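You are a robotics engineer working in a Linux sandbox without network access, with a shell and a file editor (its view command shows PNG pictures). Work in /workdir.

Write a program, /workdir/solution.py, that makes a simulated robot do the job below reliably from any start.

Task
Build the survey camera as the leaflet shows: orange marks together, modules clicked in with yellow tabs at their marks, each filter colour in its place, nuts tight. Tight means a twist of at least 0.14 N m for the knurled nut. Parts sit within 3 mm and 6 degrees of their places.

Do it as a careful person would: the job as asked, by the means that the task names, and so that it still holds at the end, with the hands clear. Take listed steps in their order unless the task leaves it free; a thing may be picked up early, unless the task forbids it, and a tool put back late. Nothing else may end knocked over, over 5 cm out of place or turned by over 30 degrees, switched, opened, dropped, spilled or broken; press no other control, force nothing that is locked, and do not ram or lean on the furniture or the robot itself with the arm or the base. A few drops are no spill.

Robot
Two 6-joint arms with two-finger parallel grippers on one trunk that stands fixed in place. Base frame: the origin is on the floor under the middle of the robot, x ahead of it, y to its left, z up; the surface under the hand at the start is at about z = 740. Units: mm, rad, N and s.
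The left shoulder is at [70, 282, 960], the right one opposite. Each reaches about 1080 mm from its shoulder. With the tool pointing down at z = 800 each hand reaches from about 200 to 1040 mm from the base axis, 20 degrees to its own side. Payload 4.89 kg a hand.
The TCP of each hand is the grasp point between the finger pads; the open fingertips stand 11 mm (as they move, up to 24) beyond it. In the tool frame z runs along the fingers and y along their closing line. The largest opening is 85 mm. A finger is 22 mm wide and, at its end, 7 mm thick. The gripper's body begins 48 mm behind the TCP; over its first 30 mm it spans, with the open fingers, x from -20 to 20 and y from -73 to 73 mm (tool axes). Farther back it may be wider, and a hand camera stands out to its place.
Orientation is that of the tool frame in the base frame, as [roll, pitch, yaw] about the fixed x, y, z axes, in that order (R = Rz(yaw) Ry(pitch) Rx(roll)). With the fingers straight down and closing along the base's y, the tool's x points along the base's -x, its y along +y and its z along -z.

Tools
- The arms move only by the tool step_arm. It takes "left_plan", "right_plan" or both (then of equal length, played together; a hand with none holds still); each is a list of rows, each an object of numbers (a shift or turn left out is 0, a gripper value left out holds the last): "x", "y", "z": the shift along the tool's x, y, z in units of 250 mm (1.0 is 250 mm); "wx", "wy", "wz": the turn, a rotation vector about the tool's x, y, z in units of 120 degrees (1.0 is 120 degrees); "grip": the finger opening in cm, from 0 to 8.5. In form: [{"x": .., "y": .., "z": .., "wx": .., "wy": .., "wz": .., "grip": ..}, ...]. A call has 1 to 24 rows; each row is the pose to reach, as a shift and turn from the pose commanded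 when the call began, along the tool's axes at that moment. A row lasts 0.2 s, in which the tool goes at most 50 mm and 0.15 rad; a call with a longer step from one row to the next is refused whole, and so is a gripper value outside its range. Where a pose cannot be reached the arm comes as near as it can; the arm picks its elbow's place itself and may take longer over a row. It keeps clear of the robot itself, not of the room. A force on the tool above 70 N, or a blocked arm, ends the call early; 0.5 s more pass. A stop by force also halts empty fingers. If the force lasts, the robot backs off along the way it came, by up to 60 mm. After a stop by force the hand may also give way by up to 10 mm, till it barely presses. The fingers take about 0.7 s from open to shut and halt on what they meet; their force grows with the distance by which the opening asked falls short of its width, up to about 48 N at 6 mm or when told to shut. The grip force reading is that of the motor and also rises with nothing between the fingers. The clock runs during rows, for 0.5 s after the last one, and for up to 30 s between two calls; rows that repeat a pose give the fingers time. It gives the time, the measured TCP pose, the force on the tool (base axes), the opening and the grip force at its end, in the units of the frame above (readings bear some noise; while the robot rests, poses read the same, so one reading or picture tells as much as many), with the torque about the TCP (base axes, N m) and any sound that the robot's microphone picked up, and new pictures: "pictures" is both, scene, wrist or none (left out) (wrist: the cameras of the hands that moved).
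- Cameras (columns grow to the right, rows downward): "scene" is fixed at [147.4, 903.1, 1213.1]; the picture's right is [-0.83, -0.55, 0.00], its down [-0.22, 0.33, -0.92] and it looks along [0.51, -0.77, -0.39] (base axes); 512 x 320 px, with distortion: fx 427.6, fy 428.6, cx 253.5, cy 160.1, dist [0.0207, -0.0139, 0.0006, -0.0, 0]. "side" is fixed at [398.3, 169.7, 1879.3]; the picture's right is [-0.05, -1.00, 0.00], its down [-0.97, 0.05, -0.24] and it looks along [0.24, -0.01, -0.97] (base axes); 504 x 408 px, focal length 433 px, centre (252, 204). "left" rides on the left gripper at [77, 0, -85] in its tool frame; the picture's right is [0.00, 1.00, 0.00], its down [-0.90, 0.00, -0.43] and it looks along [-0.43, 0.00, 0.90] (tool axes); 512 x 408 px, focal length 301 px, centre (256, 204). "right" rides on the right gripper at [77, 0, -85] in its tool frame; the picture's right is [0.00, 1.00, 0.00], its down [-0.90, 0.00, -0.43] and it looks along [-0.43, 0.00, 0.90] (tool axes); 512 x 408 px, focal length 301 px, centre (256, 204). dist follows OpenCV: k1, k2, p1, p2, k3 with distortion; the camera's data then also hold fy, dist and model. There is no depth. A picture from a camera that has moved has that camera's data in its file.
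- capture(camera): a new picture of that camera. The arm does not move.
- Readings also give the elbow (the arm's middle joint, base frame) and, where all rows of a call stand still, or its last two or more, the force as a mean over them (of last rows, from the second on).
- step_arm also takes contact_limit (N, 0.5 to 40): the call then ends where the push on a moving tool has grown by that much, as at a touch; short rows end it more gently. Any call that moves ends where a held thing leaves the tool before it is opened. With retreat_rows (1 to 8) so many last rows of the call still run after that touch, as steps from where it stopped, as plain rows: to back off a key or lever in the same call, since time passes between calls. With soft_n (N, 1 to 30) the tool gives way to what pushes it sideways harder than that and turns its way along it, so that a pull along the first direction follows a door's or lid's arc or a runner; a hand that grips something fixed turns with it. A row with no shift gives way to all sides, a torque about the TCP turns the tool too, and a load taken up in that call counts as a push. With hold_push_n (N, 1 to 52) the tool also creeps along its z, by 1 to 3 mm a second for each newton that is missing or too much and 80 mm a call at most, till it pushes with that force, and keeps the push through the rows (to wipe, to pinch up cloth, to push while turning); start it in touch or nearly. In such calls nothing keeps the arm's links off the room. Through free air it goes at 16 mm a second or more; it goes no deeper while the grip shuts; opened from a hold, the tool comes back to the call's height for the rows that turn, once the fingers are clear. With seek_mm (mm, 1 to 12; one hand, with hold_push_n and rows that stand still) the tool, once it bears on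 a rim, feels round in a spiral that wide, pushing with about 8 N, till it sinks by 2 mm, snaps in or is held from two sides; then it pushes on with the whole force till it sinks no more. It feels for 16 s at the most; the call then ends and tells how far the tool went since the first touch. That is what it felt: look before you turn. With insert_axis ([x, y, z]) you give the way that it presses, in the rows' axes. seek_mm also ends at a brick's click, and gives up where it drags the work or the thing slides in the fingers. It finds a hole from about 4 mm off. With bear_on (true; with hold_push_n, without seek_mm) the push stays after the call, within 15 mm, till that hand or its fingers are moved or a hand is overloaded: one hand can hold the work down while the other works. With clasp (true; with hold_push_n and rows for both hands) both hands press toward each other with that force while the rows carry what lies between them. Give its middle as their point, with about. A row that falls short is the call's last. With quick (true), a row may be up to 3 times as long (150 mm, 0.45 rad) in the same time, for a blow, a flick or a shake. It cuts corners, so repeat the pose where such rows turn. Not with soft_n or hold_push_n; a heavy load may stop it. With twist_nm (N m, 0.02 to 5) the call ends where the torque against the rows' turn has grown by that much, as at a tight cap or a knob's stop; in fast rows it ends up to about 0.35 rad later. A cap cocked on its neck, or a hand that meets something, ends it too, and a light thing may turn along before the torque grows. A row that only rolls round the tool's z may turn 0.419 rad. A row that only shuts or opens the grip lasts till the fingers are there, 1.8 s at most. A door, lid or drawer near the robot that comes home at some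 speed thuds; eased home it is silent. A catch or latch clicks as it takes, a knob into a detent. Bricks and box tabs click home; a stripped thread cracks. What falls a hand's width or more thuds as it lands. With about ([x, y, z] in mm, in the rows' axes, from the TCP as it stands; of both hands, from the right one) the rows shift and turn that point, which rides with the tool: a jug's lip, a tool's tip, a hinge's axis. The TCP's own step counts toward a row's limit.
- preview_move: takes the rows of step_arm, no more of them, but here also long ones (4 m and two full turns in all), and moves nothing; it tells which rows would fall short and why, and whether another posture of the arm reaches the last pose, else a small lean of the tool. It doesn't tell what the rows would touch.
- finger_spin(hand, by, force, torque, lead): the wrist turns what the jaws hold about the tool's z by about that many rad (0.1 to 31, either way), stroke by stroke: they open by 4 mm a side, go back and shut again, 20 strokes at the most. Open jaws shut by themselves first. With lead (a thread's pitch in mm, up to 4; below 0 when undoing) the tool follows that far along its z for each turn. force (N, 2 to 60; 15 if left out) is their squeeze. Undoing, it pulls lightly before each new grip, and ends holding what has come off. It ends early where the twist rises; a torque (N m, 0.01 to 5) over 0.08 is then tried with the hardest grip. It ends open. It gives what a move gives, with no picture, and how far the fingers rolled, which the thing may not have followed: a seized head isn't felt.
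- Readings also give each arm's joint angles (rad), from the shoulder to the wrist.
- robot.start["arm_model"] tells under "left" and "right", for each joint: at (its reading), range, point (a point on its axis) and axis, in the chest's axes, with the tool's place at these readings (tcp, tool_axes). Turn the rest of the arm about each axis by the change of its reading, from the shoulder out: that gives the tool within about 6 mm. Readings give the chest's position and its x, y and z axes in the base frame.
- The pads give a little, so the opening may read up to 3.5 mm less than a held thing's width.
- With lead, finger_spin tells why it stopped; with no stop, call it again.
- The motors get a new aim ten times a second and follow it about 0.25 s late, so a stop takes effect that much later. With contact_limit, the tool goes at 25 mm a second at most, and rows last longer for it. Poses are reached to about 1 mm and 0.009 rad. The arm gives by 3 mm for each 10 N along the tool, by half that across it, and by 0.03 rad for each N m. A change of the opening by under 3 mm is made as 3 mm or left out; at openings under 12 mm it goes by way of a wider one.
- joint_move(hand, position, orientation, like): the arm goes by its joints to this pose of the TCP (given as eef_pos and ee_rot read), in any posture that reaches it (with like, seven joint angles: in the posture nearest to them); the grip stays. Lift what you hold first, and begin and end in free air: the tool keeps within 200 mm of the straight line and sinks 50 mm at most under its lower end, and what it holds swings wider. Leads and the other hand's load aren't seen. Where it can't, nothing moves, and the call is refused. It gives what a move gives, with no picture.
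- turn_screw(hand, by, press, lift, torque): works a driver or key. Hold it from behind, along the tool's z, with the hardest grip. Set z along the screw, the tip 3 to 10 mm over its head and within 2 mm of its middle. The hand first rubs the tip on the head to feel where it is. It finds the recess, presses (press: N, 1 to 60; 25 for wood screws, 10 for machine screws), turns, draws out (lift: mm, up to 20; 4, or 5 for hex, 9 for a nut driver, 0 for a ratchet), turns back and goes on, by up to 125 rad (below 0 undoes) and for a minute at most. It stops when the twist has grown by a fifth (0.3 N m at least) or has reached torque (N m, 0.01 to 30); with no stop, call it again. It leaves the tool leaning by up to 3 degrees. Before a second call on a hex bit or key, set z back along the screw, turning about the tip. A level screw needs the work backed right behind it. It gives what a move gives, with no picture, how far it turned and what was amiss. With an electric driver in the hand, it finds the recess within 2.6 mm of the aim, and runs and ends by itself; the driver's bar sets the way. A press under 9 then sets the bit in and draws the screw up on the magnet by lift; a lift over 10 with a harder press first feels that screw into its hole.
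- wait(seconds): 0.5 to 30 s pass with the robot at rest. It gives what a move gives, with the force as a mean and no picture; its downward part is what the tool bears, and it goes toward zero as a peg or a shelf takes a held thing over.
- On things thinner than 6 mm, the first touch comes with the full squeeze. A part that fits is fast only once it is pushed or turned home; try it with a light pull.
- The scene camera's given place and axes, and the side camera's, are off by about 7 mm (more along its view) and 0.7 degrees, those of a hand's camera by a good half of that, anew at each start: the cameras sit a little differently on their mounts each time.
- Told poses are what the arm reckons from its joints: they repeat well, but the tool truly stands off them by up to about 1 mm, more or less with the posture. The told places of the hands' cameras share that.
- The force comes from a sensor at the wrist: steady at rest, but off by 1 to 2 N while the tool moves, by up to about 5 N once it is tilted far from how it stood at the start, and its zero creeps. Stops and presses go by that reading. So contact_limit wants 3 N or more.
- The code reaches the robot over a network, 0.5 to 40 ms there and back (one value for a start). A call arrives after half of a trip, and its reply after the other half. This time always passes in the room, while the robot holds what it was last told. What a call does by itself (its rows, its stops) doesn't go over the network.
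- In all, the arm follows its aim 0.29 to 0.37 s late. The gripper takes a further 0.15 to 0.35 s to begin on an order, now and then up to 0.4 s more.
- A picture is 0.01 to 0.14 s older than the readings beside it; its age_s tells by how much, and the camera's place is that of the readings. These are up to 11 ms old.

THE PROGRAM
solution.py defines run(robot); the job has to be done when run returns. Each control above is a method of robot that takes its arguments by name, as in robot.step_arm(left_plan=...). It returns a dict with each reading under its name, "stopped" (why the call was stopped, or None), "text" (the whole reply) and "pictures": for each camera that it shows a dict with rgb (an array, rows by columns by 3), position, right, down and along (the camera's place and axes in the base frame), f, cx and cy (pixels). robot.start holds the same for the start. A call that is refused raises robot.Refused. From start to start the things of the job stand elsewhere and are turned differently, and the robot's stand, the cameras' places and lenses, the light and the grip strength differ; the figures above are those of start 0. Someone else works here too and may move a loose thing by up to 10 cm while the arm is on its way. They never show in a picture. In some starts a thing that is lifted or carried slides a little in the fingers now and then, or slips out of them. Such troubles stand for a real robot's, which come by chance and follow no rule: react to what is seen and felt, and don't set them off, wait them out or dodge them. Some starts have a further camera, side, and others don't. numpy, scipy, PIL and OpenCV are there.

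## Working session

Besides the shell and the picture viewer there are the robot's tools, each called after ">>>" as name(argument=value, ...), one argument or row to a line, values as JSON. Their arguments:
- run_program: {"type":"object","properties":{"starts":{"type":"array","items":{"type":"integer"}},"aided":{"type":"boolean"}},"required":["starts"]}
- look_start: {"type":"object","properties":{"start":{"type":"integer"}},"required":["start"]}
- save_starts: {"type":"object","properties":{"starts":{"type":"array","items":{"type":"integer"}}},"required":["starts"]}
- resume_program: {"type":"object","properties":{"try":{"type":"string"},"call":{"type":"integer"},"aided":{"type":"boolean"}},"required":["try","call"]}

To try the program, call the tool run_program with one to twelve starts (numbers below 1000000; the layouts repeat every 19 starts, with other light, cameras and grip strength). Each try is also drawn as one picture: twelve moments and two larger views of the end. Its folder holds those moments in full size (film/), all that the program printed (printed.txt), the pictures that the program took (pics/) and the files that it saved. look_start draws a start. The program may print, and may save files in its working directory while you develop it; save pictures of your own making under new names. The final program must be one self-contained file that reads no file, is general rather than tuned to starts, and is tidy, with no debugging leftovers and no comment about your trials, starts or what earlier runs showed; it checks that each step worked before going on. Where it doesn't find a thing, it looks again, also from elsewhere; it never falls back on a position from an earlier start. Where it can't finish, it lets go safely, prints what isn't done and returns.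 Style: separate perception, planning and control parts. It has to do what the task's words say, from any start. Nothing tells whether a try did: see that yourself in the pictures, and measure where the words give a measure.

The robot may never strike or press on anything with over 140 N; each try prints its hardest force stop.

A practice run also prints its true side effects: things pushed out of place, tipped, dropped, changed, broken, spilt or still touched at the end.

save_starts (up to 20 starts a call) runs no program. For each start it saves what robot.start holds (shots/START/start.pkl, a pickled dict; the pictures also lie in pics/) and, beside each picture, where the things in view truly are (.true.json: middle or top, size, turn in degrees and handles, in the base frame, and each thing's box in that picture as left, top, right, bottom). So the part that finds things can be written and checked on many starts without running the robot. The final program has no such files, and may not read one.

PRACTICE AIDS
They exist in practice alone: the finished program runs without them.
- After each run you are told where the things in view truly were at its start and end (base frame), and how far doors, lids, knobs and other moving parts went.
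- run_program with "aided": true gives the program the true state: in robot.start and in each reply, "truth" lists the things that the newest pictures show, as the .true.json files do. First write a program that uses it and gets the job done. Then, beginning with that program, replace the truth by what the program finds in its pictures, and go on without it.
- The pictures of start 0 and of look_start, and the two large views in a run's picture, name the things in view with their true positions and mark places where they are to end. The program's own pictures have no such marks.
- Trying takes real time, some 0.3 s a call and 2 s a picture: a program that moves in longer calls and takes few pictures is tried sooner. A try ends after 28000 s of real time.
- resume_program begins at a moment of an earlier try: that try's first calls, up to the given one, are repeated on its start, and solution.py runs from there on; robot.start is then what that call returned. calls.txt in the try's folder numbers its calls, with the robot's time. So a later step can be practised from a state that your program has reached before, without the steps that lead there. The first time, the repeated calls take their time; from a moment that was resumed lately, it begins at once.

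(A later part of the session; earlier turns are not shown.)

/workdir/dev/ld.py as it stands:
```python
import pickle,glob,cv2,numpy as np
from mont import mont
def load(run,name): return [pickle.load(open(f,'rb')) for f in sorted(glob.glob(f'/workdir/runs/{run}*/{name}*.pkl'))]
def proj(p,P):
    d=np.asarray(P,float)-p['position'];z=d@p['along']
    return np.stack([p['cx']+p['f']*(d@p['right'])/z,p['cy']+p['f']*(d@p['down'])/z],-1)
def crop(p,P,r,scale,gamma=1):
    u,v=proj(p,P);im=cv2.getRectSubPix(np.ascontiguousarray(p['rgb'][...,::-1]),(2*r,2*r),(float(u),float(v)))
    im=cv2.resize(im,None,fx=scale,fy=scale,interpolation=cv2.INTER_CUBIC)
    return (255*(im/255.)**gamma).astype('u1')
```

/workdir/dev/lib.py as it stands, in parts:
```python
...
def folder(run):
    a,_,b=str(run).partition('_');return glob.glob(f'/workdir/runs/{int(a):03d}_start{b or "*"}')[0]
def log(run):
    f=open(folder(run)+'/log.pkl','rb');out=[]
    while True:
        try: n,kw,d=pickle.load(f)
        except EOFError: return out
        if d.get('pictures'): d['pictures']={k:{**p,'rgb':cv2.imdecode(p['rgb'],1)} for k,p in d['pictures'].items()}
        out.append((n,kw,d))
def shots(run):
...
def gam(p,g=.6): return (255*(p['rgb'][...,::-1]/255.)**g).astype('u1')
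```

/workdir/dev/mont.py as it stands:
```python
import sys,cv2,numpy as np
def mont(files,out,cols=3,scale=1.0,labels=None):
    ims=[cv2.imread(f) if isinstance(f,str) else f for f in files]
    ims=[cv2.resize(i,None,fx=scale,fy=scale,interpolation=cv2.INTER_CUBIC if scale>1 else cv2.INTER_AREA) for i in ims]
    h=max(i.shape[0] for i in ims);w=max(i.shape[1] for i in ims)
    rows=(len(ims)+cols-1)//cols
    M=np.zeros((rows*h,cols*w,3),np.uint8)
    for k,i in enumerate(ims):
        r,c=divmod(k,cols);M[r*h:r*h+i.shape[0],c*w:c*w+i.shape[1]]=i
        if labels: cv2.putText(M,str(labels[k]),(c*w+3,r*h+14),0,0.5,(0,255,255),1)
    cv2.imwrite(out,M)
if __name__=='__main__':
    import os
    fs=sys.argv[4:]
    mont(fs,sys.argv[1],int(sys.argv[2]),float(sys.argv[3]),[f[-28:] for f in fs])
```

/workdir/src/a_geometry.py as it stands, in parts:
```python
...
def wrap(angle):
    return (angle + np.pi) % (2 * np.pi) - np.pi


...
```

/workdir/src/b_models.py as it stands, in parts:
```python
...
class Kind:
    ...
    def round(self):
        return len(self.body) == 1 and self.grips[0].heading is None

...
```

>>> run_program(
  starts=[20,21,23,24],
  aided=true,
)

```text
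start 20: the program ran to its end; ended at 163 s after 84 calls; force stops 0; side effects: survey module0 is still touched; picture: runs/012_start20/film.png
truly, at the start (base frame, mm): camera chassis middle [715.0, -116.0, 763.0], turned 80.0 degrees; sensor board middle [763.0, 135.0, 755.0], turned -94.0 degrees; filter cup middle [512.0, -334.0, 752.0], turned -11.0 degrees; filter cup middle [818.0, -123.0, 752.0], turned -74.0 degrees; filter cup middle [639.0, -460.0, 760.0], turned 43.0 degrees; filter cup middle [641.0, -580.0, 752.0], turned -121.0 degrees; filter cup middle [794.0, -537.0, 752.0], turned -158.0 degrees; filter cup middle [623.0, -355.0, 760.0], turned -10.0 degrees; camera cover middle [756.0, -375.0, 766.0], turned -88.0 degrees; sensor module middle [621.0, 306.0, 750.0], turned 76.0 degrees; sensor module middle [653.0, 135.0, 758.0], turned -105.0 degrees; sensor module middle [746.0, 39.0, 758.0], turned -104.0 degrees; sensor module middle [578.0, 185.0, 758.0], turned 23.0 degrees; sensor module middle [607.0, 136.0, 758.0], turned -113.0 degrees; sensor module middle [589.0, 34.0, 758.0], turned -179.0 degrees; knurled nut middle [599.0, -42.0, 746.0], turned -35.0 degrees
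truly, at the end (base frame, mm): camera chassis middle [716.0, -115.0, 763.0], turned 79.0 degrees; sensor board middle [716.0, -115.0, 755.0], turned 78.0 degrees; filter cup middle [512.0, -334.0, 752.0], turned -11.0 degrees; filter cup middle [818.0, -123.0, 752.0], turned -74.0 degrees; filter cup middle [639.0, -460.0, 760.0], turned 43.0 degrees; filter cup middle [641.0, -580.0, 752.0], turned -121.0 degrees; filter cup middle [794.0, -537.0, 752.0], turned -158.0 degrees; filter cup middle [623.0, -355.0, 760.0], turned -10.0 degrees; camera cover middle [756.0, -375.0, 766.0], turned -88.0 degrees; sensor module middle [681.0, -155.0, 819.0], turned 80.0 degrees; sensor module middle [631.0, 66.0, 758.0], turned -100.0 degrees; sensor module middle [746.0, 39.0, 758.0], turned -104.0 degrees; sensor module middle [578.0, 185.0, 758.0], turned 23.0 degrees; sensor module middle [607.0, 136.0, 758.0], turned -113.0 degrees; sensor module middle [589.0, 34.0, 758.0], turned -179.0 degrees; knurled nut middle [599.0, -42.0, 746.0], turned -35.0 degrees
#28   calibrate -> [-4.3  -0.24 -2.75 -5.41 -4.97 -3.17] z 740.31
#39   calibrate -> [ 5.22 -5.67 -0.45 -2.97  3.99  1.98] z 739.86
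#41   sight -> chassis [ 715.48 -115.96  740.     80.12] d0.3 s0.94 m0.49
#41   begin -> [('boa', 763, 135), ('cov', 756, -375), ('gre', 819, -124), ('pur', 794, -536), ('mod', 747, 38), ('nut', 571, -90), ('nut', 600, -42), ('mod', 654, 134), ('nut', 523, -195), ('whi', 623, -355), ('mod', 579, 185), ('yel', 639, -460), ('mod', 590, 34), ('mod', 607, 137), ('nut', 521, -134), ('blu', 512, -334), ('mod', 622, 305), ('red', 641, -580), ('nut', 1123, -613)]
#41 t76 fit L board [762.91 135.24 748.   -94.08] -> board at (0, 0) cost 37 tilt 0 w8.0 gaps 21.0 21.0
#43   sight -> board [763.51 134.62 748.   -94.19] d0.9 s0.86 m0.51
#46   grip -> gap 8.1
#51   sight -> chassis [ 715.18 -115.82  740.     80.33] d0.3 s0.96 m0.59
#51 t95 insert seat z 748.0
#59   press -> (10.0,) {} z 748.2 F [-0.7, 0.3, 12.9] M [0.15, 0.11, 0.01] gap 8.1  None
#62 t111 fit L module [622.38 304.97 740.08 104.39] -> module at (-46, 25) cost 36 tilt 0 w14.0 gaps 27.0 27.0
#64   sight -> module [621.53 305.22 740.08  77.51] d0.9 s0.91 m0.29
the module lies otherwise than planned
#65 t118 fit L module [621.53 305.22 740.08  77.51] -> module at (-46, 25) cost 36 tilt 0 w14.0 gaps 27.0 27.0
#67   sight -> module [621.74 305.18 740.08  76.49] d0.2 s0.95 m0.23
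#71   grip -> gap 14.0
#75   sight -> chassis [ 715.56 -115.19  740.     80.29] d0.7 s0.83 m0.59
#75 t134 insert seat z 750.0
#82   press -> (10.0,) {} z 753.3 F [-2.5, 2.0, 11.4] M [0.0, 0.08, 0.03] gap 14.0  None
#83   press -> (10.0,) {'seek_mm': 4} z 753.3 F [2.6, -2.1, 6.3] M [-0.06, -0.07, 0.01] gap 14.0  None
the module at (-46, 25) did not go in
,self)
  File "solution.py", line 1653, in fit
    self.insert(step, seat)
    ~~~~~~~~~~~^^^^^^^^^^^^
  File "solution.py", line 1746, in g
    r=f(self,*a,**k);h=getattr(self,'hand',self)
  File "solution.py", line 1675, in insert
    raise Setback(f'the {step.name} did not go in')
<run_path>.Setback: the module at (-46, 25) did not go in

During handling of the above exception, another exception occurred:

Traceback (most recent call last):
  File "solution.py", line 1762, in run
    try: b.build()
         ~~~~~~~^^
  File "solution.py", line 1715, in build
    self.recover()
    ~~~~~~~~~~~~^^
  File "solution.py", line 1704, in recover
    raise RuntimeError('stop')
RuntimeError: stop

DONE 1 162.9

start 21: the program ran to its end; ended at 720 s after 462 calls; force stops 0; side effects: survey cover is still touched; picture: runs/012_start21/film.png
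truly, at the start (base frame, mm): camera chassis middle [917.0, -21.0, 763.0], turned 88.0 degrees; sensor board middle [916.0, 228.0, 755.0], turned -93.0 degrees; filter cup middle [730.0, -16.0, 752.0], turned -59.0 degrees; filter cup middle [815.0, -332.0, 760.0], turned -68.0 degrees; filter cup middle [776.0, -431.0, 752.0], turned -34.0 degrees; filter cup middle [814.0, -260.0, 760.0], turned 71.0 degrees; filter cup middle [822.0, -15.0, 752.0], turned -97.0 degrees; filter cup middle [665.0, -254.0, 752.0], turned 50.0 degrees; camera cover middle [906.0, -275.0, 766.0], turned -88.0 degrees; sensor module middle [830.0, 316.0, 758.0], turned -25.0 degrees; sensor module middle [838.0, 232.0, 758.0], turned 19.0 degrees; sensor module middle [870.0, 131.0, 758.0], turned -14.0 degrees; sensor module middle [662.0, 266.0, 750.0], turned 69.0 degrees; sensor module middle [672.0, 179.0, 750.0], turned 81.0 degrees; sensor module middle [782.0, 152.0, 758.0], turned 31.0 degrees; knurled nut middle [645.0, 94.0, 746.0], turned -117.0 degrees
truly, at the end (base frame, mm): camera chassis middle [811.0, -11.0, 763.0], turned 81.0 degrees; sensor board middle [812.0, -11.0, 755.0], turned 81.0 degrees; filter cup middle [829.0, -60.0, 766.0], turned -128.0 degrees; filter cup middle [780.0, -53.0, 766.0], turned -32.0 degrees; filter cup middle [837.0, -14.0, 766.0], turned 62.0 degrees; filter cup middle [788.0, -7.0, 766.0], turned 108.0 degrees; filter cup middle [844.0, 30.0, 766.0], turned -45.0 degrees; filter cup middle [795.0, 39.0, 766.0], turned -3.0 degrees; camera cover middle [762.0, -11.0, 879.0], turned 0.0 degrees; sensor module middle [794.0, 38.0, 760.0], turned 81.0 degrees; sensor module middle [787.0, -7.0, 760.0], turned 80.0 degrees;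 sensor module middle [844.0, 30.0, 760.0], turned 80.0 degrees; sensor module middle [830.0, -61.0, 760.0], turned 83.0 degrees; sensor module middle [837.0, -15.0, 760.0], turned 82.0 degrees; sensor module middle [780.0, -53.0, 760.0], turned 79.0 degrees; knurled nut middle [645.0, 94.0, 746.0], turned -117.0 degrees
0.  ] d0.9 s0.92 m1.00
#371   grip -> gap 31.2
#375   sight -> chassis [811.4  -10.58 740.84  81.25] d0.5 s0.85 m0.66
#375 t589 insert seat z 754.8
#380   press -> (10.0,) {} z 754.8 F [-0.8, -0.9, 9.4] M [0.03, 0.18, 0.01] gap 31.2  None
#383 t600 fit R white filter cup [ 665.41 -253.44  740.84    0.  ] -> white filter cup at (46, 25) cost 13 tilt 0 w31.5 gaps 44.5 44.5
#385   sight -> white filter cup [ 665.53 -252.8   740.84    0.  ] d0.7 s0.97 m1.00
#388   grip -> gap 31.2
#392   sight -> chassis [811.51 -10.64 740.84  81.17] d0.1 s0.90 m0.66
#392 t614 insert seat z 754.8
#399   press -> (10.0,) {} z 754.8 F [-3.1, -1.8, 13.0] M [0.09, -0.02, 0.01] gap 31.2  None
#402 t628 fit R red filter cup [ 814.16 -259.62  748.84    0.  ] -> red filter cup at (0, 25) cost 17 tilt 0 w31.5 gaps 44.5 44.5
#404   sight -> red filter cup [ 813.77 -259.18  748.84    0.  ] d0.6 s0.87 m1.00
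#408   grip -> gap 31.2
#412   sight -> chassis [811.34 -10.23 740.84  81.28] d0.4 s0.85 m0.57
#412 t642 insert seat z 754.8
#420   press -> (10.0,) {} z 754.6 F [-2.8, -1.5, 11.5] M [-0.06, -0.04, -0.01] gap 31.2  None
#423 t656 fit R yellow filter cup [ 775.71 -430.8   740.84  -60.  ] -> yellow filter cup at (0, -25) cost 21 tilt 0 w31.5 gaps 44.5 44.5
#425   sight -> yellow filter cup [ 776.16 -430.26  740.84    0.  ] d0.7 s0.94 m1.00
#428   grip -> gap 31.5
#432   sight -> chassis [811.43 -10.16 740.84  81.19] d0.1 s0.85 m0.51
#432 t672 insert seat z 754.8
#438   press -> (10.0,) {} z 754.9 F [-1.5, -1.2, 10.0] M [0.03, 0.0, 0.0] gap 31.5  None
#441 t685 fit R cover [ 905.91 -274.28  748.    -87.98] -> cover at (0, 0) cost 45 tilt 0 w14.5 gaps 27.5 27.5
#443   sight -> cover [ 905.95 -274.51  748.    -87.92] d0.2 s0.95 m0.57
#448   grip -> gap 14.8
the chassis is not where it was
n fit
    seat = self.sight(self.scene.assembly).pose @ seat
           ~~~~~~~~~~^^^^^^^^^^^^^^^^^^^^^
  File "solution.py", line 1746, in g
    r=f(self,*a,**k);h=getattr(self,'hand',self)
  File "solution.py", line 1542, in sight
    raise Setback(f'the {part.name} is not where it was')
<run_path>.Setback: the chassis is not where it was

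During handling of the above exception, another exception occurred:

Traceback (most recent call last):
  File "solution.py", line 1762, in run
    try: b.build()
         ~~~~~~~^^
  File "solution.py", line 1715, in build
    self.recover()
    ~~~~~~~~~~~~^^
  File "solution.py", line 1704, in recover
    raise RuntimeError('stop')
RuntimeError: stop

DONE 13 720.1

start 23: the program ran to its end; ended at 265 s after 140 calls; force stops 0; side effects: survey module1 is still touched; picture: runs/012_start23/film.png
truly, at the start (base frame, mm): camera chassis middle [932.0, 6.0, 763.0], turned 28.0 degrees; sensor board middle [929.0, 274.0, 755.0], turned -105.0 degrees; filter cup middle [760.0, -139.0, 760.0], turned -80.0 degrees; filter cup middle [665.0, -124.0, 752.0], turned 151.0 degrees; filter cup middle [660.0, -237.0, 752.0], turned -71.0 degrees; filter cup middle [662.0, -373.0, 752.0], turned -43.0 degrees; filter cup middle [841.0, -164.0, 760.0], turned -33.0 degrees; filter cup middle [703.0, -53.0, 752.0], turned 179.0 degrees; camera cover middle [933.0, -243.0, 766.0], turned -92.0 degrees; sensor module middle [857.0, 411.0, 758.0], turned -156.0 degrees; sensor module middle [847.0, 331.0, 758.0], turned -150.0 degrees; sensor module middle [816.0, 250.0, 758.0], turned -38.0 degrees; sensor module middle [665.0, 437.0, 750.0], turned 135.0 degrees; sensor module middle [697.0, 373.0, 750.0], turned -32.0 degrees; sensor module middle [728.0, 253.0, 758.0], turned 147.0 degrees; knurled nut middle [901.0, 131.0, 746.0], turned 105.0 degrees
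truly, at the end (base frame, mm): camera chassis middle [757.0, 59.0, 763.0], turned 28.0 degrees; sensor board middle [758.0, 59.0, 755.0], turned 28.0 degrees; filter cup middle [760.0, -139.0, 760.0], turned -80.0 degrees; filter cup middle [665.0, -124.0, 752.0], turned 151.0 degrees; filter cup middle [660.0, -237.0, 752.0], turned -71.0 degrees; filter cup middle [662.0, -373.0, 752.0], turned -43.0 degrees; filter cup middle [841.0, -164.0, 760.0], turned -33.0 degrees; filter cup middle [703.0, -53.0, 752.0], turned 179.0 degrees; camera cover middle [933.0, -243.0, 766.0], turned -92.0 degrees; sensor module middle [857.0, 411.0, 758.0], turned -156.0 degrees; sensor module middle [707.0, 61.0, 820.0], turned 29.0 degrees; sensor module middle [816.0, 250.0, 758.0], turned -38.0 degrees; sensor module middle [665.0, 437.0, 750.0], turned 135.0 degrees; sensor module middle [697.0, 373.0, 750.0], turned -32.0 degrees; sensor module middle [728.0, 253.0, 758.0], turned 147.0 degrees; knurled nut middle [901.0, 131.0, 746.0], turned 105.0 degrees
  ] cost 0 tilt 0 w17.2 gaps 30.2 30.2
#55   sight -> nut [798.75  78.28 740.67   0.  ] d1.0 s1.00 m1.00
#58   grip -> gap 16.4
#65 t119 relocate R nut [793.7  -11.11 740.67  15.  ] -> [756.   -74.   740.67  15.  ] cost 1 tilt 0 w17.2 gaps 30.2 30.2
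#68   sight -> nut [793.02 -10.54 740.67   0.  ] d0.9 s1.00 m1.00
#74   grip -> gap 17.2
#81 t149 drag L chassis [933.11   5.4  740.    28.14] -> [753.11  55.4  740.    28.14] cost 2 tilt 0 w9.0 gaps 22.0 22.0
#84   sight -> chassis [932.75   5.35 740.67  28.18] d0.4 s0.77 m0.48
#88   grip -> gap 8.8
#94   sight -> chassis [756.07  56.85 740.67  29.24] d4.3 s0.95 m0.42
#94 t177 fit L board [ 931.34  271.71  748.   -105.54] -> board at (0, 0) cost 36 tilt 0 w8.0 gaps 21.0 21.0
#96   sight -> board [ 929.36  273.34  748.   -105.55] d2.6 s0.74 m0.76
#100   grip -> gap 8.0
#104   sight -> chassis [756.1   55.45 740.67  29.48] d1.4 s0.85 m0.42
#104 t195 insert seat z 748.7
#113   press -> (10.0,) {} z 754.6 F [-2.7, 0.9, 9.9] M [0.18, 0.02, -0.04] gap 8.0  None
#114   press -> (10.0,) {'seek_mm': 4} z 747.7 F [-0.1, 0.2, 1.0] M [-0.02, 0.01, 0.03] gap 8.0  stopped in row 3 (left hand): it sank and bears again, or is held from two sides; the commanded pose is now the measured one
#117 t214 fit L module [ 848.2   329.54  748.67 -150.39] -> module at (-46, 25) cost 47 tilt 0 w14.0 gaps 27.0 27.0
#119   sight -> module [ 847.41  330.49  748.67 -144.07] d1.2 s0.85 m0.14
#125   grip -> gap 14.0
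#130   sight -> chassis [755.98  55.33 740.67  29.44] d0.2 s0.68 m0.42
#130 t236 insert seat z 750.7
#138   press -> (10.0,) {} z 756.1 F [-3.4, 0.2, 11.7] M [0.13, -0.01, 0.05] gap 14.0  None
#139   press -> (10.0,) {'seek_mm': 4} z 753.8 F [-6.2, 0.6, 8.4] M [0.05, 0.22, 0.03] gap 14.0  None
the module at (-46, 25) did not go in
,self)
  File "solution.py", line 1653, in fit
    self.insert(step, seat)
    ~~~~~~~~~~~^^^^^^^^^^^^
  File "solution.py", line 1746, in g
    r=f(self,*a,**k);h=getattr(self,'hand',self)
  File "solution.py", line 1675, in insert
    raise Setback(f'the {step.name} did not go in')
<run_path>.Setback: the module at (-46, 25) did not go in

During handling of the above exception, another exception occurred:

Traceback (most recent call last):
  File "solution.py", line 1762, in run
    try: b.build()
         ~~~~~~~^^
  File "solution.py", line 1715, in build
    self.recover()
    ~~~~~~~~~~~~^^
  File "solution.py", line 1704, in recover
    raise RuntimeError('stop')
RuntimeError: stop

DONE 1 265.0

start 24: the program ran to its end; ended at 348 s after 193 calls; force stops 0; side effects: survey module3 is still touched; picture: runs/012_start24/film.png
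truly, at the start (base frame, mm): camera chassis middle [896.0, -81.0, 763.0], turned -168.0 degrees; sensor board middle [913.0, 135.0, 755.0], turned -94.0 degrees; filter cup middle [673.0, -288.0, 752.0], turned -134.0 degrees; filter cup middle [757.0, -265.0, 760.0], turned 111.0 degrees; filter cup middle [666.0, -215.0, 752.0], turned -44.0 degrees; filter cup middle [855.0, -591.0, 752.0], turned 54.0 degrees; filter cup middle [802.0, -533.0, 752.0], turned -83.0 degrees; filter cup middle [833.0, -392.0, 760.0], turned -128.0 degrees; camera cover middle [938.0, -353.0, 766.0], turned -86.0 degrees; sensor module middle [836.0, 222.0, 758.0], turned -69.0 degrees; sensor module middle [827.0, 162.0, 758.0], turned 16.0 degrees; sensor module middle [800.0, 40.0, 758.0], turned -51.0 degrees; sensor module middle [815.0, 331.0, 750.0], turned -173.0 degrees; sensor module middle [750.0, 195.0, 758.0], turned -21.0 degrees; sensor module middle [647.0, 36.0, 750.0], turned 104.0 degrees; knurled nut middle [721.0, -71.0, 746.0], turned -113.0 degrees
truly, at the end (base frame, mm): camera chassis middle [756.0, -74.0, 763.0], turned 170.0 degrees; sensor board middle [755.0, -74.0, 755.0], turned 170.0 degrees; filter cup middle [673.0, -288.0, 752.0], turned -134.0 degrees; filter cup middle [757.0, -265.0, 760.0], turned 111.0 degrees; filter cup middle [666.0, -215.0, 752.0], turned -44.0 degrees; filter cup middle [855.0, -591.0, 752.0], turned 54.0 degrees; filter cup middle [802.0, -533.0, 752.0], turned -83.0 degrees; filter cup middle [833.0, -392.0, 760.0], turned -128.0 degrees; camera cover middle [938.0, -353.0, 766.0], turned -86.0 degrees; sensor module middle [751.0, -99.0, 760.0], turned 170.0 degrees; sensor module middle [827.0, 162.0,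 758.0], turned 16.0 degrees; sensor module middle [800.0, 40.0, 758.0], turned -51.0 degrees; sensor module middle [804.0, -57.0, 818.0], turned 169.0 degrees; sensor module middle [705.0, -91.0, 760.0], turned 170.0 degrees; sensor module middle [796.0, -106.0, 760.0], turned 170.0 degrees; knurled nut middle [658.0, -158.0, 746.0], turned -113.0 degrees
0, 25) cost 9 tilt 0 w14.0 gaps 27.0 27.0
#128   sight -> module [836.45 222.46 748.39 -69.64] d1.1 s0.91 m0.20
#132   grip -> gap 14.1
#136   sight -> chassis [757.14 -74.12 740.39 168.93] d1.5 s0.77 m0.60
#136 t244 insert seat z 750.4
#142   press -> (10.0,) {} z 752.5 F [-0.7, 1.3, 10.8] M [-0.05, 0.15, 0.01] gap 14.1  None
#143   press -> (25.0,) {} z 751.4 F [-5.9, 4.3, 23.0] M [0.09, 0.24, 0.01] gap 14.1 snap None
#146 t258 fit L module [ 815.99  331.95  740.39 -152.24] -> module at (46, 25) cost 45 tilt 0 w14.0 gaps 27.0 27.0
#148   sight -> module [ 815.44  332.05  740.39 -178.83] d0.6 s0.84 m0.23
the module lies otherwise than planned
#149 t264 fit L module [750.55 194.78 748.39 -19.1 ] -> module at (46, 25) cost 46 tilt 0 w14.0 gaps 27.0 27.0
#151   sight -> module [750.42 195.6  748.39 -21.68] d0.8 s0.86 m0.39
#155   grip -> gap 14.1
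#160   sight -> chassis [757.32 -74.24 740.39 168.82] d0.2 s0.81 m0.62
#160 t284 insert seat z 750.4
#166   press -> (10.0,) {} z 753.2 F [-1.1, -0.4, 11.4] M [-0.02, 0.11, 0.01] gap 14.1  None
#167   press -> (25.0,) {} z 753.1 F [-4.8, 1.6, 24.2] M [0.04, 0.19, 0.02] gap 14.1  None
#168   press -> (38.0,) {} z 751.7 F [-9.8, 4.9, 36.0] M [0.11, 0.35, 0.01] gap 14.1 snap None
#171 t300 fit L module [ 815.44  332.05  740.39 -178.83] -> module at (-46, -25) cost 48 tilt 0 w14.0 gaps 27.0 27.0
#173   sight -> module [ 815.39  331.72  740.39 -173.76] d0.3 s0.91 m0.27
#178   grip -> gap 14.1
#182   sight -> chassis [757.22 -73.11 740.39 168.61] d1.1 s0.87 m0.66
#182 t317 insert seat z 750.4
#191   press -> (10.0,) {} z 753.4 F [-3.1, 1.8, 11.0] M [-0.02, 0.06, 0.0] gap 14.1  None
#192   press -> (10.0,) {'seek_mm': 4} z 753.4 F [5.8, -1.8, 6.5] M [-0.08, -0.09, 0.0] gap 14.1  None
the module at (-46, -25) did not go in
self)
  File "solution.py", line 1653, in fit
    self.insert(step, seat)
    ~~~~~~~~~~~^^^^^^^^^^^^
  File "solution.py", line 1746, in g
    r=f(self,*a,**k);h=getattr(self,'hand',self)
  File "solution.py", line 1675, in insert
    raise Setback(f'the {step.name} did not go in')
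<run_path>.Setback: the module at (-46, -25) did not go in

During handling of the above exception, another exception occurred:

Traceback (most recent call last):
  File "solution.py", line 1762, in run
    try: b.build()
         ~~~~~~~^^
  File "solution.py", line 1715, in build
    self.recover()
    ~~~~~~~~~~~~^^
  File "solution.py", line 1704, in recover
    raise RuntimeError('stop')
RuntimeError: stop

DONE 4 348.2
```

```bash
cd /workdir; ls runs/012_start21; grep -v "sight\|grip" runs/012_start21/printed.txt | cut -c1-170 | head -42; cd dev; python3 - <<'E'
from lib import *
for r in ('12_20','12_23','12_24'):
    L=log(r)
    for i,(n,kw,d) in enumerate(L):
        if 'seek_mm' in kw: print(r,i,{k:v for k,v in d.items() if not k.startswith(('left','right','pict','truth','text','chest'))})
E
```

```text
calls.txt
film
film.png
log.pkl
pics
printed.txt
solution.py
#28   calibrate -> [ 2.17 -1.99 -5.05 -3.16 -3.54  0.21] z 741.04
#39   calibrate -> [-0.99 -1.8  -8.01 -9.39  1.08 -4.15] z 740.64
#41   begin -> [('boa', 916, 228), ('cov', 906, -274), ('nut', 681, 9), ('nut', 744, 34), ('mod', 782, 153), ('nut', 823, -88), ('mod', 871, 131), ('blu', 730, -16), ('wh
#41 t70 relocate R nut [822.84 -88.48 740.84  15.  ] -> [ 728.   -102.    740.84   15.  ] cost 0 tilt 0 w17.2 gaps 30.2 30.2
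#54 t99 relocate L purple filter cup [822.4  -14.82 740.84 -15.  ] -> [686.   -60.   740.84 -30.  ] cost 1 tilt 0 w31.5 gaps 44.5 44.5
#68 t129 drag R chassis [918.71 -20.76 740.    88.14] -> [818.71 -10.76 740.    88.14] cost 0 tilt 0 w9.0 gaps 22.0 22.0
#80 t156 relocate R nut [744.33  33.97 740.84  30.  ] -> [714.    52.   740.84  30.  ] cost 1 tilt 0 w17.2 gaps 30.2 30.2
#92 t178 relocate L blue filter cup [730.28 -15.4  740.84 -30.  ] -> [714.    -4.   740.84 -30.  ] cost 1 tilt 0 w31.5 gaps 44.5 44.5
#106 t204 drag L chassis [836.28 -23.89 740.84  72.95] -> [796.28 -13.89 740.84  72.95] cost 0 tilt 0 w9.0 gaps 22.0 22.0
#117 t220 fit L board [916.26 228.26 748.   -92.93] -> board at (0, 0) cost 37 tilt 0 w8.0 gaps 21.0 21.0
#128 t239 insert seat z 748.8
#136   press -> (10.0,) {} z 748.2 F [-0.7, -0.2, 3.0] M [0.19, -0.02, 0.0] gap 8.0  None
#139 t254 fit L module [781.56 152.81 748.84  32.21] -> module at (-46, 25) cost 38 tilt 0 w14.0 gaps 27.0 27.0
#149 t267 insert seat z 750.8
#156   press -> (10.0,) {} z 752.3 F [-2.2, 0.3, 9.5] M [0.08, -0.03, 0.0] gap 14.0  None
#157   press -> (25.0,) {} z 751.3 F [-6.1, 3.4, 22.7] M [0.01, 0.09, -0.02] gap 14.0 snap None
#160 t282 fit L module [838.21 233.17 748.84  19.65] -> module at (0, 25) cost 7 tilt 0 w14.0 gaps 27.0 27.0
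#174 t300 insert seat z 750.8
#182   press -> (10.0,) {} z 752.8 F [-2.7, 0.6, 11.5] M [0.07, 0.05, -0.01] gap 14.0  None
#183   press -> (25.0,) {} z 752.6 F [-6.1, 0.6, 24.5] M [0.08, 0.14, -0.01] gap 14.0  None
#184   press -> (38.0,) {} z 751.7 F [-11.1, 2.9, 36.3] M [0.17, 0.3, -0.01] gap 14.0 snap None
#187 t317 fit L module [871.26 131.48 748.84 -11.43] -> module at (46, 25) cost 42 tilt 0 w14.0 gaps 27.0 27.0
the fingers did not close on the module
#195 t331 fit L module [870.98 131.87 748.84 -11.06] -> module at (46, 25) cost 42 tilt 0 w14.0 gaps 27.0 27.0
the module lies otherwise than planned
#200 t338 fit L module [830.48 317.17 748.84 -27.07] -> module at (46, 25) cost 44 tilt 0 w14.0 gaps 27.0 27.0
#210 t355 insert seat z 750.8
#215   press -> (10.0,) {} z 752.6 F [-2.4, 1.2, 11.8] M [0.02, 0.1, -0.01] gap 14.0  None
#216   press -> (25.0,) {} z 752.4 F [-6.2, 1.3, 24.8] M [-0.01, 0.2, 0.0] gap 14.0  None
#217   press -> (38.0,) {} z 751.3 F [-10.7, 4.8, 36.3] M [0.11, 0.29, -0.01] gap 14.0 snap None
#220 t369 fit L module [662.71 265.89 740.84  67.4 ] -> module at (-46, -25) cost 72 tilt 0 w14.0 gaps 27.0 27.0
#235 t388 insert seat z 750.8
#245   press -> (10.0,) {} z 752.6 F [0.8, 0.1, 10.8] M [0.11, 0.01, -0.02] gap 14.0  None
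#246   press -> (25.0,) {} z 751.6 F [-2.9, 2.7, 22.6] M [0.12, 0.17, 0.02] gap 14.0 snap None
#249 t406 relocate L module [673.18 178.94 740.84  77.18] -> [742.   150.   748.84  62.18] cost 23 tilt 0 w25.5 gaps 38.5 38.5
#264 t429 fit L module [742.   150.   748.84  62.18] -> module at (0, -25) cost 3 tilt 0 w14.0 gaps 27.0 27.0
#275 t442 insert seat z 750.8
#283   press -> (10.0,) {} z 752.4 F [-1.2, 0.2, 10.5] M [0.04, 0.12, 0.01] gap 14.0  None
#284   press -> (25.0,) {} z 751.4 F [-5.5, 0.7, 22.7] M [0.08, 0.18, 0.0] gap 14.0 snap None
#287 t458 relocate L module [955.4  160.12 748.84 -15.32] -> [742.   150.   748.84 -15.32] cost 36 tilt 6 w25.5 gaps 38.5 38.5
#300 t480 fit L module [742.   150.   748.84 -15.32] -> module at (46, -25) cost 42 tilt 0 w14.0 gaps 27.0 27.0
#311 t496 insert seat z 750.8
12_20 83 {'stopped': None, 'clock': 161.1, 'the left tool went since the first touch': [-0.5, 0.1, 0.0]}
12_23 114 {'stopped': 'stopped in row 3 (left hand): it sank and bears again, or is held from two sides; the commanded pose is now the measured one', 'clock': 211.0, 'the left tool went since the first touch': [-1.5, -0.3, -6.7], 'stopped in row 3 (left hand)': 'it sank and bears again, or is held from two sides; the commanded pose is now the measured one'}
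12_23 139 {'stopped': None, 'clock': 263.2, 'the left tool went since the first touch': [0.8, 5.0, -2.5]}
12_24 192 {'stopped': None, 'clock': 346.4, 'the left tool went since the first touch': [-1.1, -0.2, 0.0]}
```

```bash
cd /workdir/dev; python3 - <<'E'
from lib import *
S=shots('12_21');ks=[k for k in S if k>440];print(ks)
mont([gam(S[k][1],.7) for k in ks],'/workdir/v/a.png',4,.75,ks)
E
```

```text
[441, 443, 449, 453, 455, 457, 459, 461]
```

View /workdir/v/a.png

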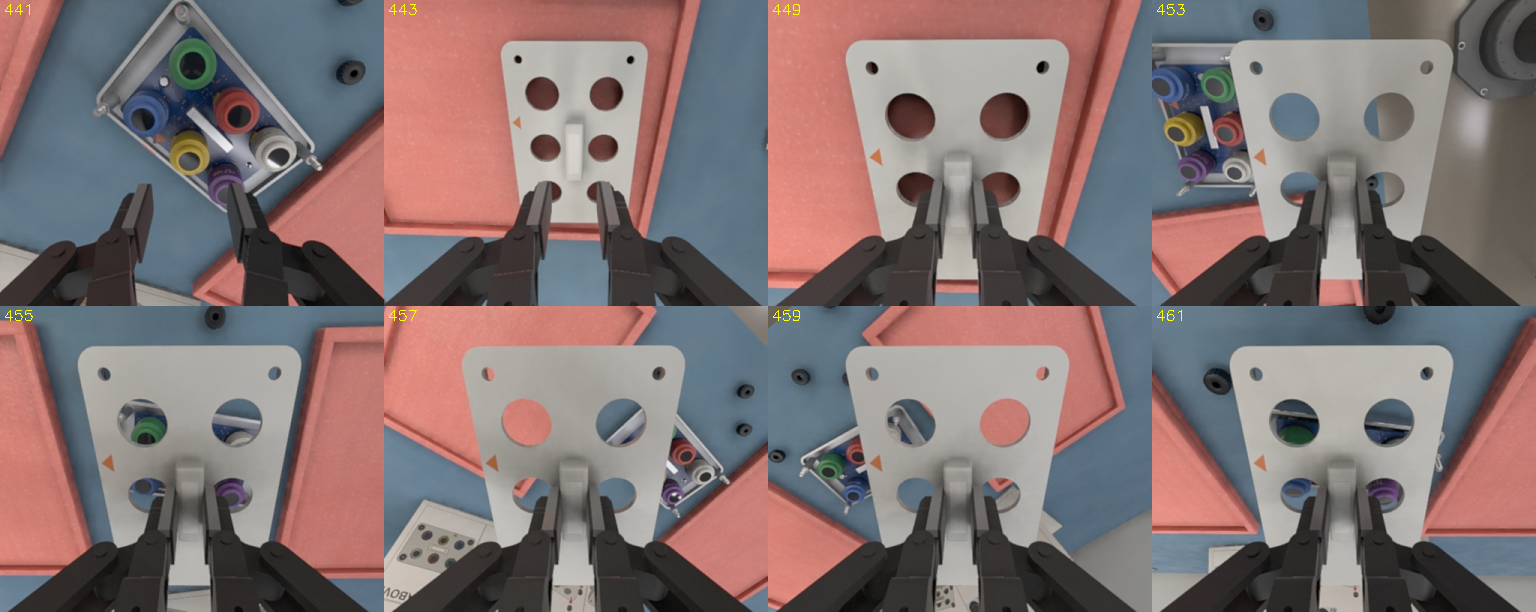

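```bash
cd /workdir/dev; cat > an.py <<'E'
from lib import *
import re
NM={'chassis':'camera chassis','board':'sensor board','cover':'camera cover','module':'sensor module','filter cup':'filter cup','nut':'knurled nut'}
def trace(run):
    f=folder(run);p=f+'/trace.txt'
    return open(p if os.path.exists(p) else f+'/printed.txt').read().split('\n')
def errors(run,L=None):
    L=L or log(run);out=[]
    for l in trace(run):
        m=re.match(r'#(\d+) +sight -> (.*?) \[(.*?)\] d\S+ s(\S+)',l)
        if not m: continue
        i=int(m[1]);name=[v for k,v in NM.items() if k in m[2]][0];x=np.array(m[3].split(),float)
        T=[t for t in L[i][2].get('truth') or [] if t['name']==name]
        if not T: continue
        t=min(T,key=lambda t:np.linalg.norm(x[:2]-t['centre'][:2]));e=x[:2]-t['centre'][:2]
        if np.linalg.norm(e)<10: out.append((i,L[i][1]['camera'][0],m[2].split()[-1],*e.round(1),round(float(np.degrees(wrap(np.radians(x[3]-t['yaw'])))),1),float(m[4])))
    return out
if __name__=='__main__':
  for r in sys.argv[1:]:
    print(r,' | '.join('%d%s %s %.1f %.1f y%.0f s%.2f'%e for e in errors(r) if e[2] in('chassis','board','cover','module')))
E
python3 an.py 12_20 12_21 12_23 12_24; python3 - <<'E'
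from lib import *
L=log('12_21')
for i in range(186,201):
    n,kw,d=L[i];print(i,n,[k for k in kw if 'plan' not in k],d.get('clock'),d.get('left_eef_pos'),d.get('left_finger_gap'),d.get('stopped'),[(t['centre'],t['yaw']) for t in d.get('truth') or [] if t['name']=='sensor module' and t['centre'][0]>860 and t['centre'][1]>100])
print({k:v for k,v in L[189][2]['pictures']['left'].items() if k!='rgb'})
S=shots('12_23');ks=[94,96,104,119,126,130];ks=[k for k in ks if k in S]
mont([gam(S[k][1],.7) for k in ks],'/workdir/v/a.png',3,1,ks)
E
```

```text
12_20 41l chassis 0.5 0.0 y0 s0.94 | 43l board 0.5 -0.4 y-0 s0.86 | 51l chassis 0.2 0.2 y0 s0.96 | 64l module 0.5 -0.8 y2 s0.91 | 67l module 0.7 -0.8 y0 s0.95 | 75l chassis 0.6 0.8 y0 s0.83
12_21 41l chassis 1.7 0.2 y0 s0.91 | 71r chassis 0.5 0.9 y0 s0.95 | 80r chassis -0.7 1.1 y-0 s0.96 | 108l chassis 0.1 0.8 y0 s0.95 | 117l chassis 0.3 0.8 y-0 s0.92 | 119l board 0.1 0.4 y0 s0.85 | 128l chassis 0.3 0.8 y-0 s0.94 | 141l module 0.2 0.3 y3 s0.95 | 149l chassis 0.1 1.2 y-0 s0.88 | 162l module 0.0 0.1 y1 s0.87 | 174l chassis 0.4 1.1 y-0 s0.82 | 189l module 1.0 0.9 y3 s0.87 | 199l module 1.4 1.1 y-0 s1.00 | 202l module 0.5 1.0 y1 s0.89 | 210l chassis 0.6 0.2 y-0 s0.84 | 222l module 0.3 0.5 y4 s0.82 | 235l chassis 0.7 0.9 y0 s0.83 | 251l module -0.1 0.3 y2 s0.81 | 266l module 0.4 0.7 y-0 s0.95 | 275l chassis 0.5 0.4 y1 s0.86 | 289l module 1.1 0.8 y0 s0.95 | 302l module 0.7 0.4 y3 s0.92 | 311l chassis 0.3 0.4 y0 s0.86 | 332l chassis 1.0 0.4 y0 s0.81 | 353r chassis 0.4 0.9 y0 s0.82 | 375r chassis 0.4 0.4 y0 s0.85 | 392r chassis 0.5 0.4 y0 s0.90 | 412r chassis 0.3 0.8 y0 s0.85 | 432r chassis 0.4 0.8 y0 s0.85 | 443r cover -0.0 0.5 y0 s0.95
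12_23 41l chassis 1.1 -0.6 y0 s0.92 | 84l chassis 0.8 -0.7 y0 s0.77 | 94l chassis 0.1 -0.1 y0 s0.95 | 96l board 0.4 -0.7 y-0 s0.74 | 104l chassis 0.1 -1.5 y0 s0.85 | 119l module 0.4 -0.5 y6 s0.85 | 130l chassis -0.0 -0.7 y0 s0.68
12_24 41l chassis 0.4 0.1 y0 s0.96 | 69r chassis -0.5 -1.2 y0 s0.97 | 79r chassis -0.2 -1.3 y-0 s0.97 | 82l board 0.6 0.7 y-0 s0.87 | 91l chassis 1.3 -0.0 y0 s1.00 | 104r module -0.5 -0.9 y1 s0.72 | 111r chassis -0.1 -0.0 y0 s0.85 | 128l module 0.5 0.5 y-1 s0.91 | 136l chassis 0.1 0.9 y-0 s0.77 | 148l module 0.4 1.1 y-6 s0.84 | 151l module 0.4 0.6 y-1 s0.86 | 160l chassis 0.3 0.8 y-0 s0.81 | 173l module 0.4 0.7 y-1 s0.91 | 182l chassis 0.2 0.9 y-0 s0.87
186 step_arm [] 317.4 [785.1, -6.8, 828.4] 26.8 None [([870.0, 131.0, 758.0], -14.0)]
187 capture ['camera'] None None None None [([870.0, 131.0, 758.0], -14.0)]
188 step_arm [] 321.1 [871.2, 132.0, 843.6] 26.8 None [([870.0, 131.0, 758.0], -14.0)]
189 capture ['camera'] None None None None [([870.0, 131.0, 758.0], -14.0)]
190 step_arm [] 322.2 [871.1, 132.0, 843.8] 26.8 None [([870.0, 131.0, 758.0], -14.0)]
191 step_arm [] 323.2 [871.1, 131.9, 845.0] 26.8 None [([870.0, 131.0, 758.0], -14.0)]
192 step_arm ['contact_limit'] 326.6 [870.6, 131.8, 782.5] 26.8 None [([954.0, 159.0, 758.0], -15.0)]
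193 step_arm [] 327.9 [870.5, 131.8, 782.5] 0.0 None [([954.0, 159.0, 758.0], -15.0)]
194 step_arm [] 329.1 [870.6, 131.8, 782.5] 26.8 None [([954.0, 159.0, 758.0], -15.0)]
195 step_arm [] 330.9 [870.9, 131.6, 844.5] 26.8 None [([954.0, 159.0, 758.0], -15.0)]
196 step_arm [] 332.0 [870.8, 131.6, 844.3] 26.8 None [([954.0, 159.0, 758.0], -15.0)]
197 capture ['camera'] None None None None [([954.0, 159.0, 758.0], -15.0)]
198 step_arm [] 335.9 [844.7, 131.6, 888.9] 85.2 None [([954.0, 159.0, 758.0], -15.0)]
199 capture ['camera'] None None None None [([954.0, 159.0, 758.0], -15.0)]
200 step_arm [] 337.8 [845.0, 131.6, 951.4] 85.2 None [([954.0, 159.0, 758.0], -15.0)]
{'position': array([887.3, 207.2, 928.6]), 'right': array([ 0.9802, -0.1978, -0.0063]), 'down': array([-0.1759, -0.8851,  0.431 ]), 'along': array([-0.0908, -0.4214, -0.9024]), 'f': 301.0, 'cx': 256.0, 'cy': 204.0, 'age_s': 0.015}
```

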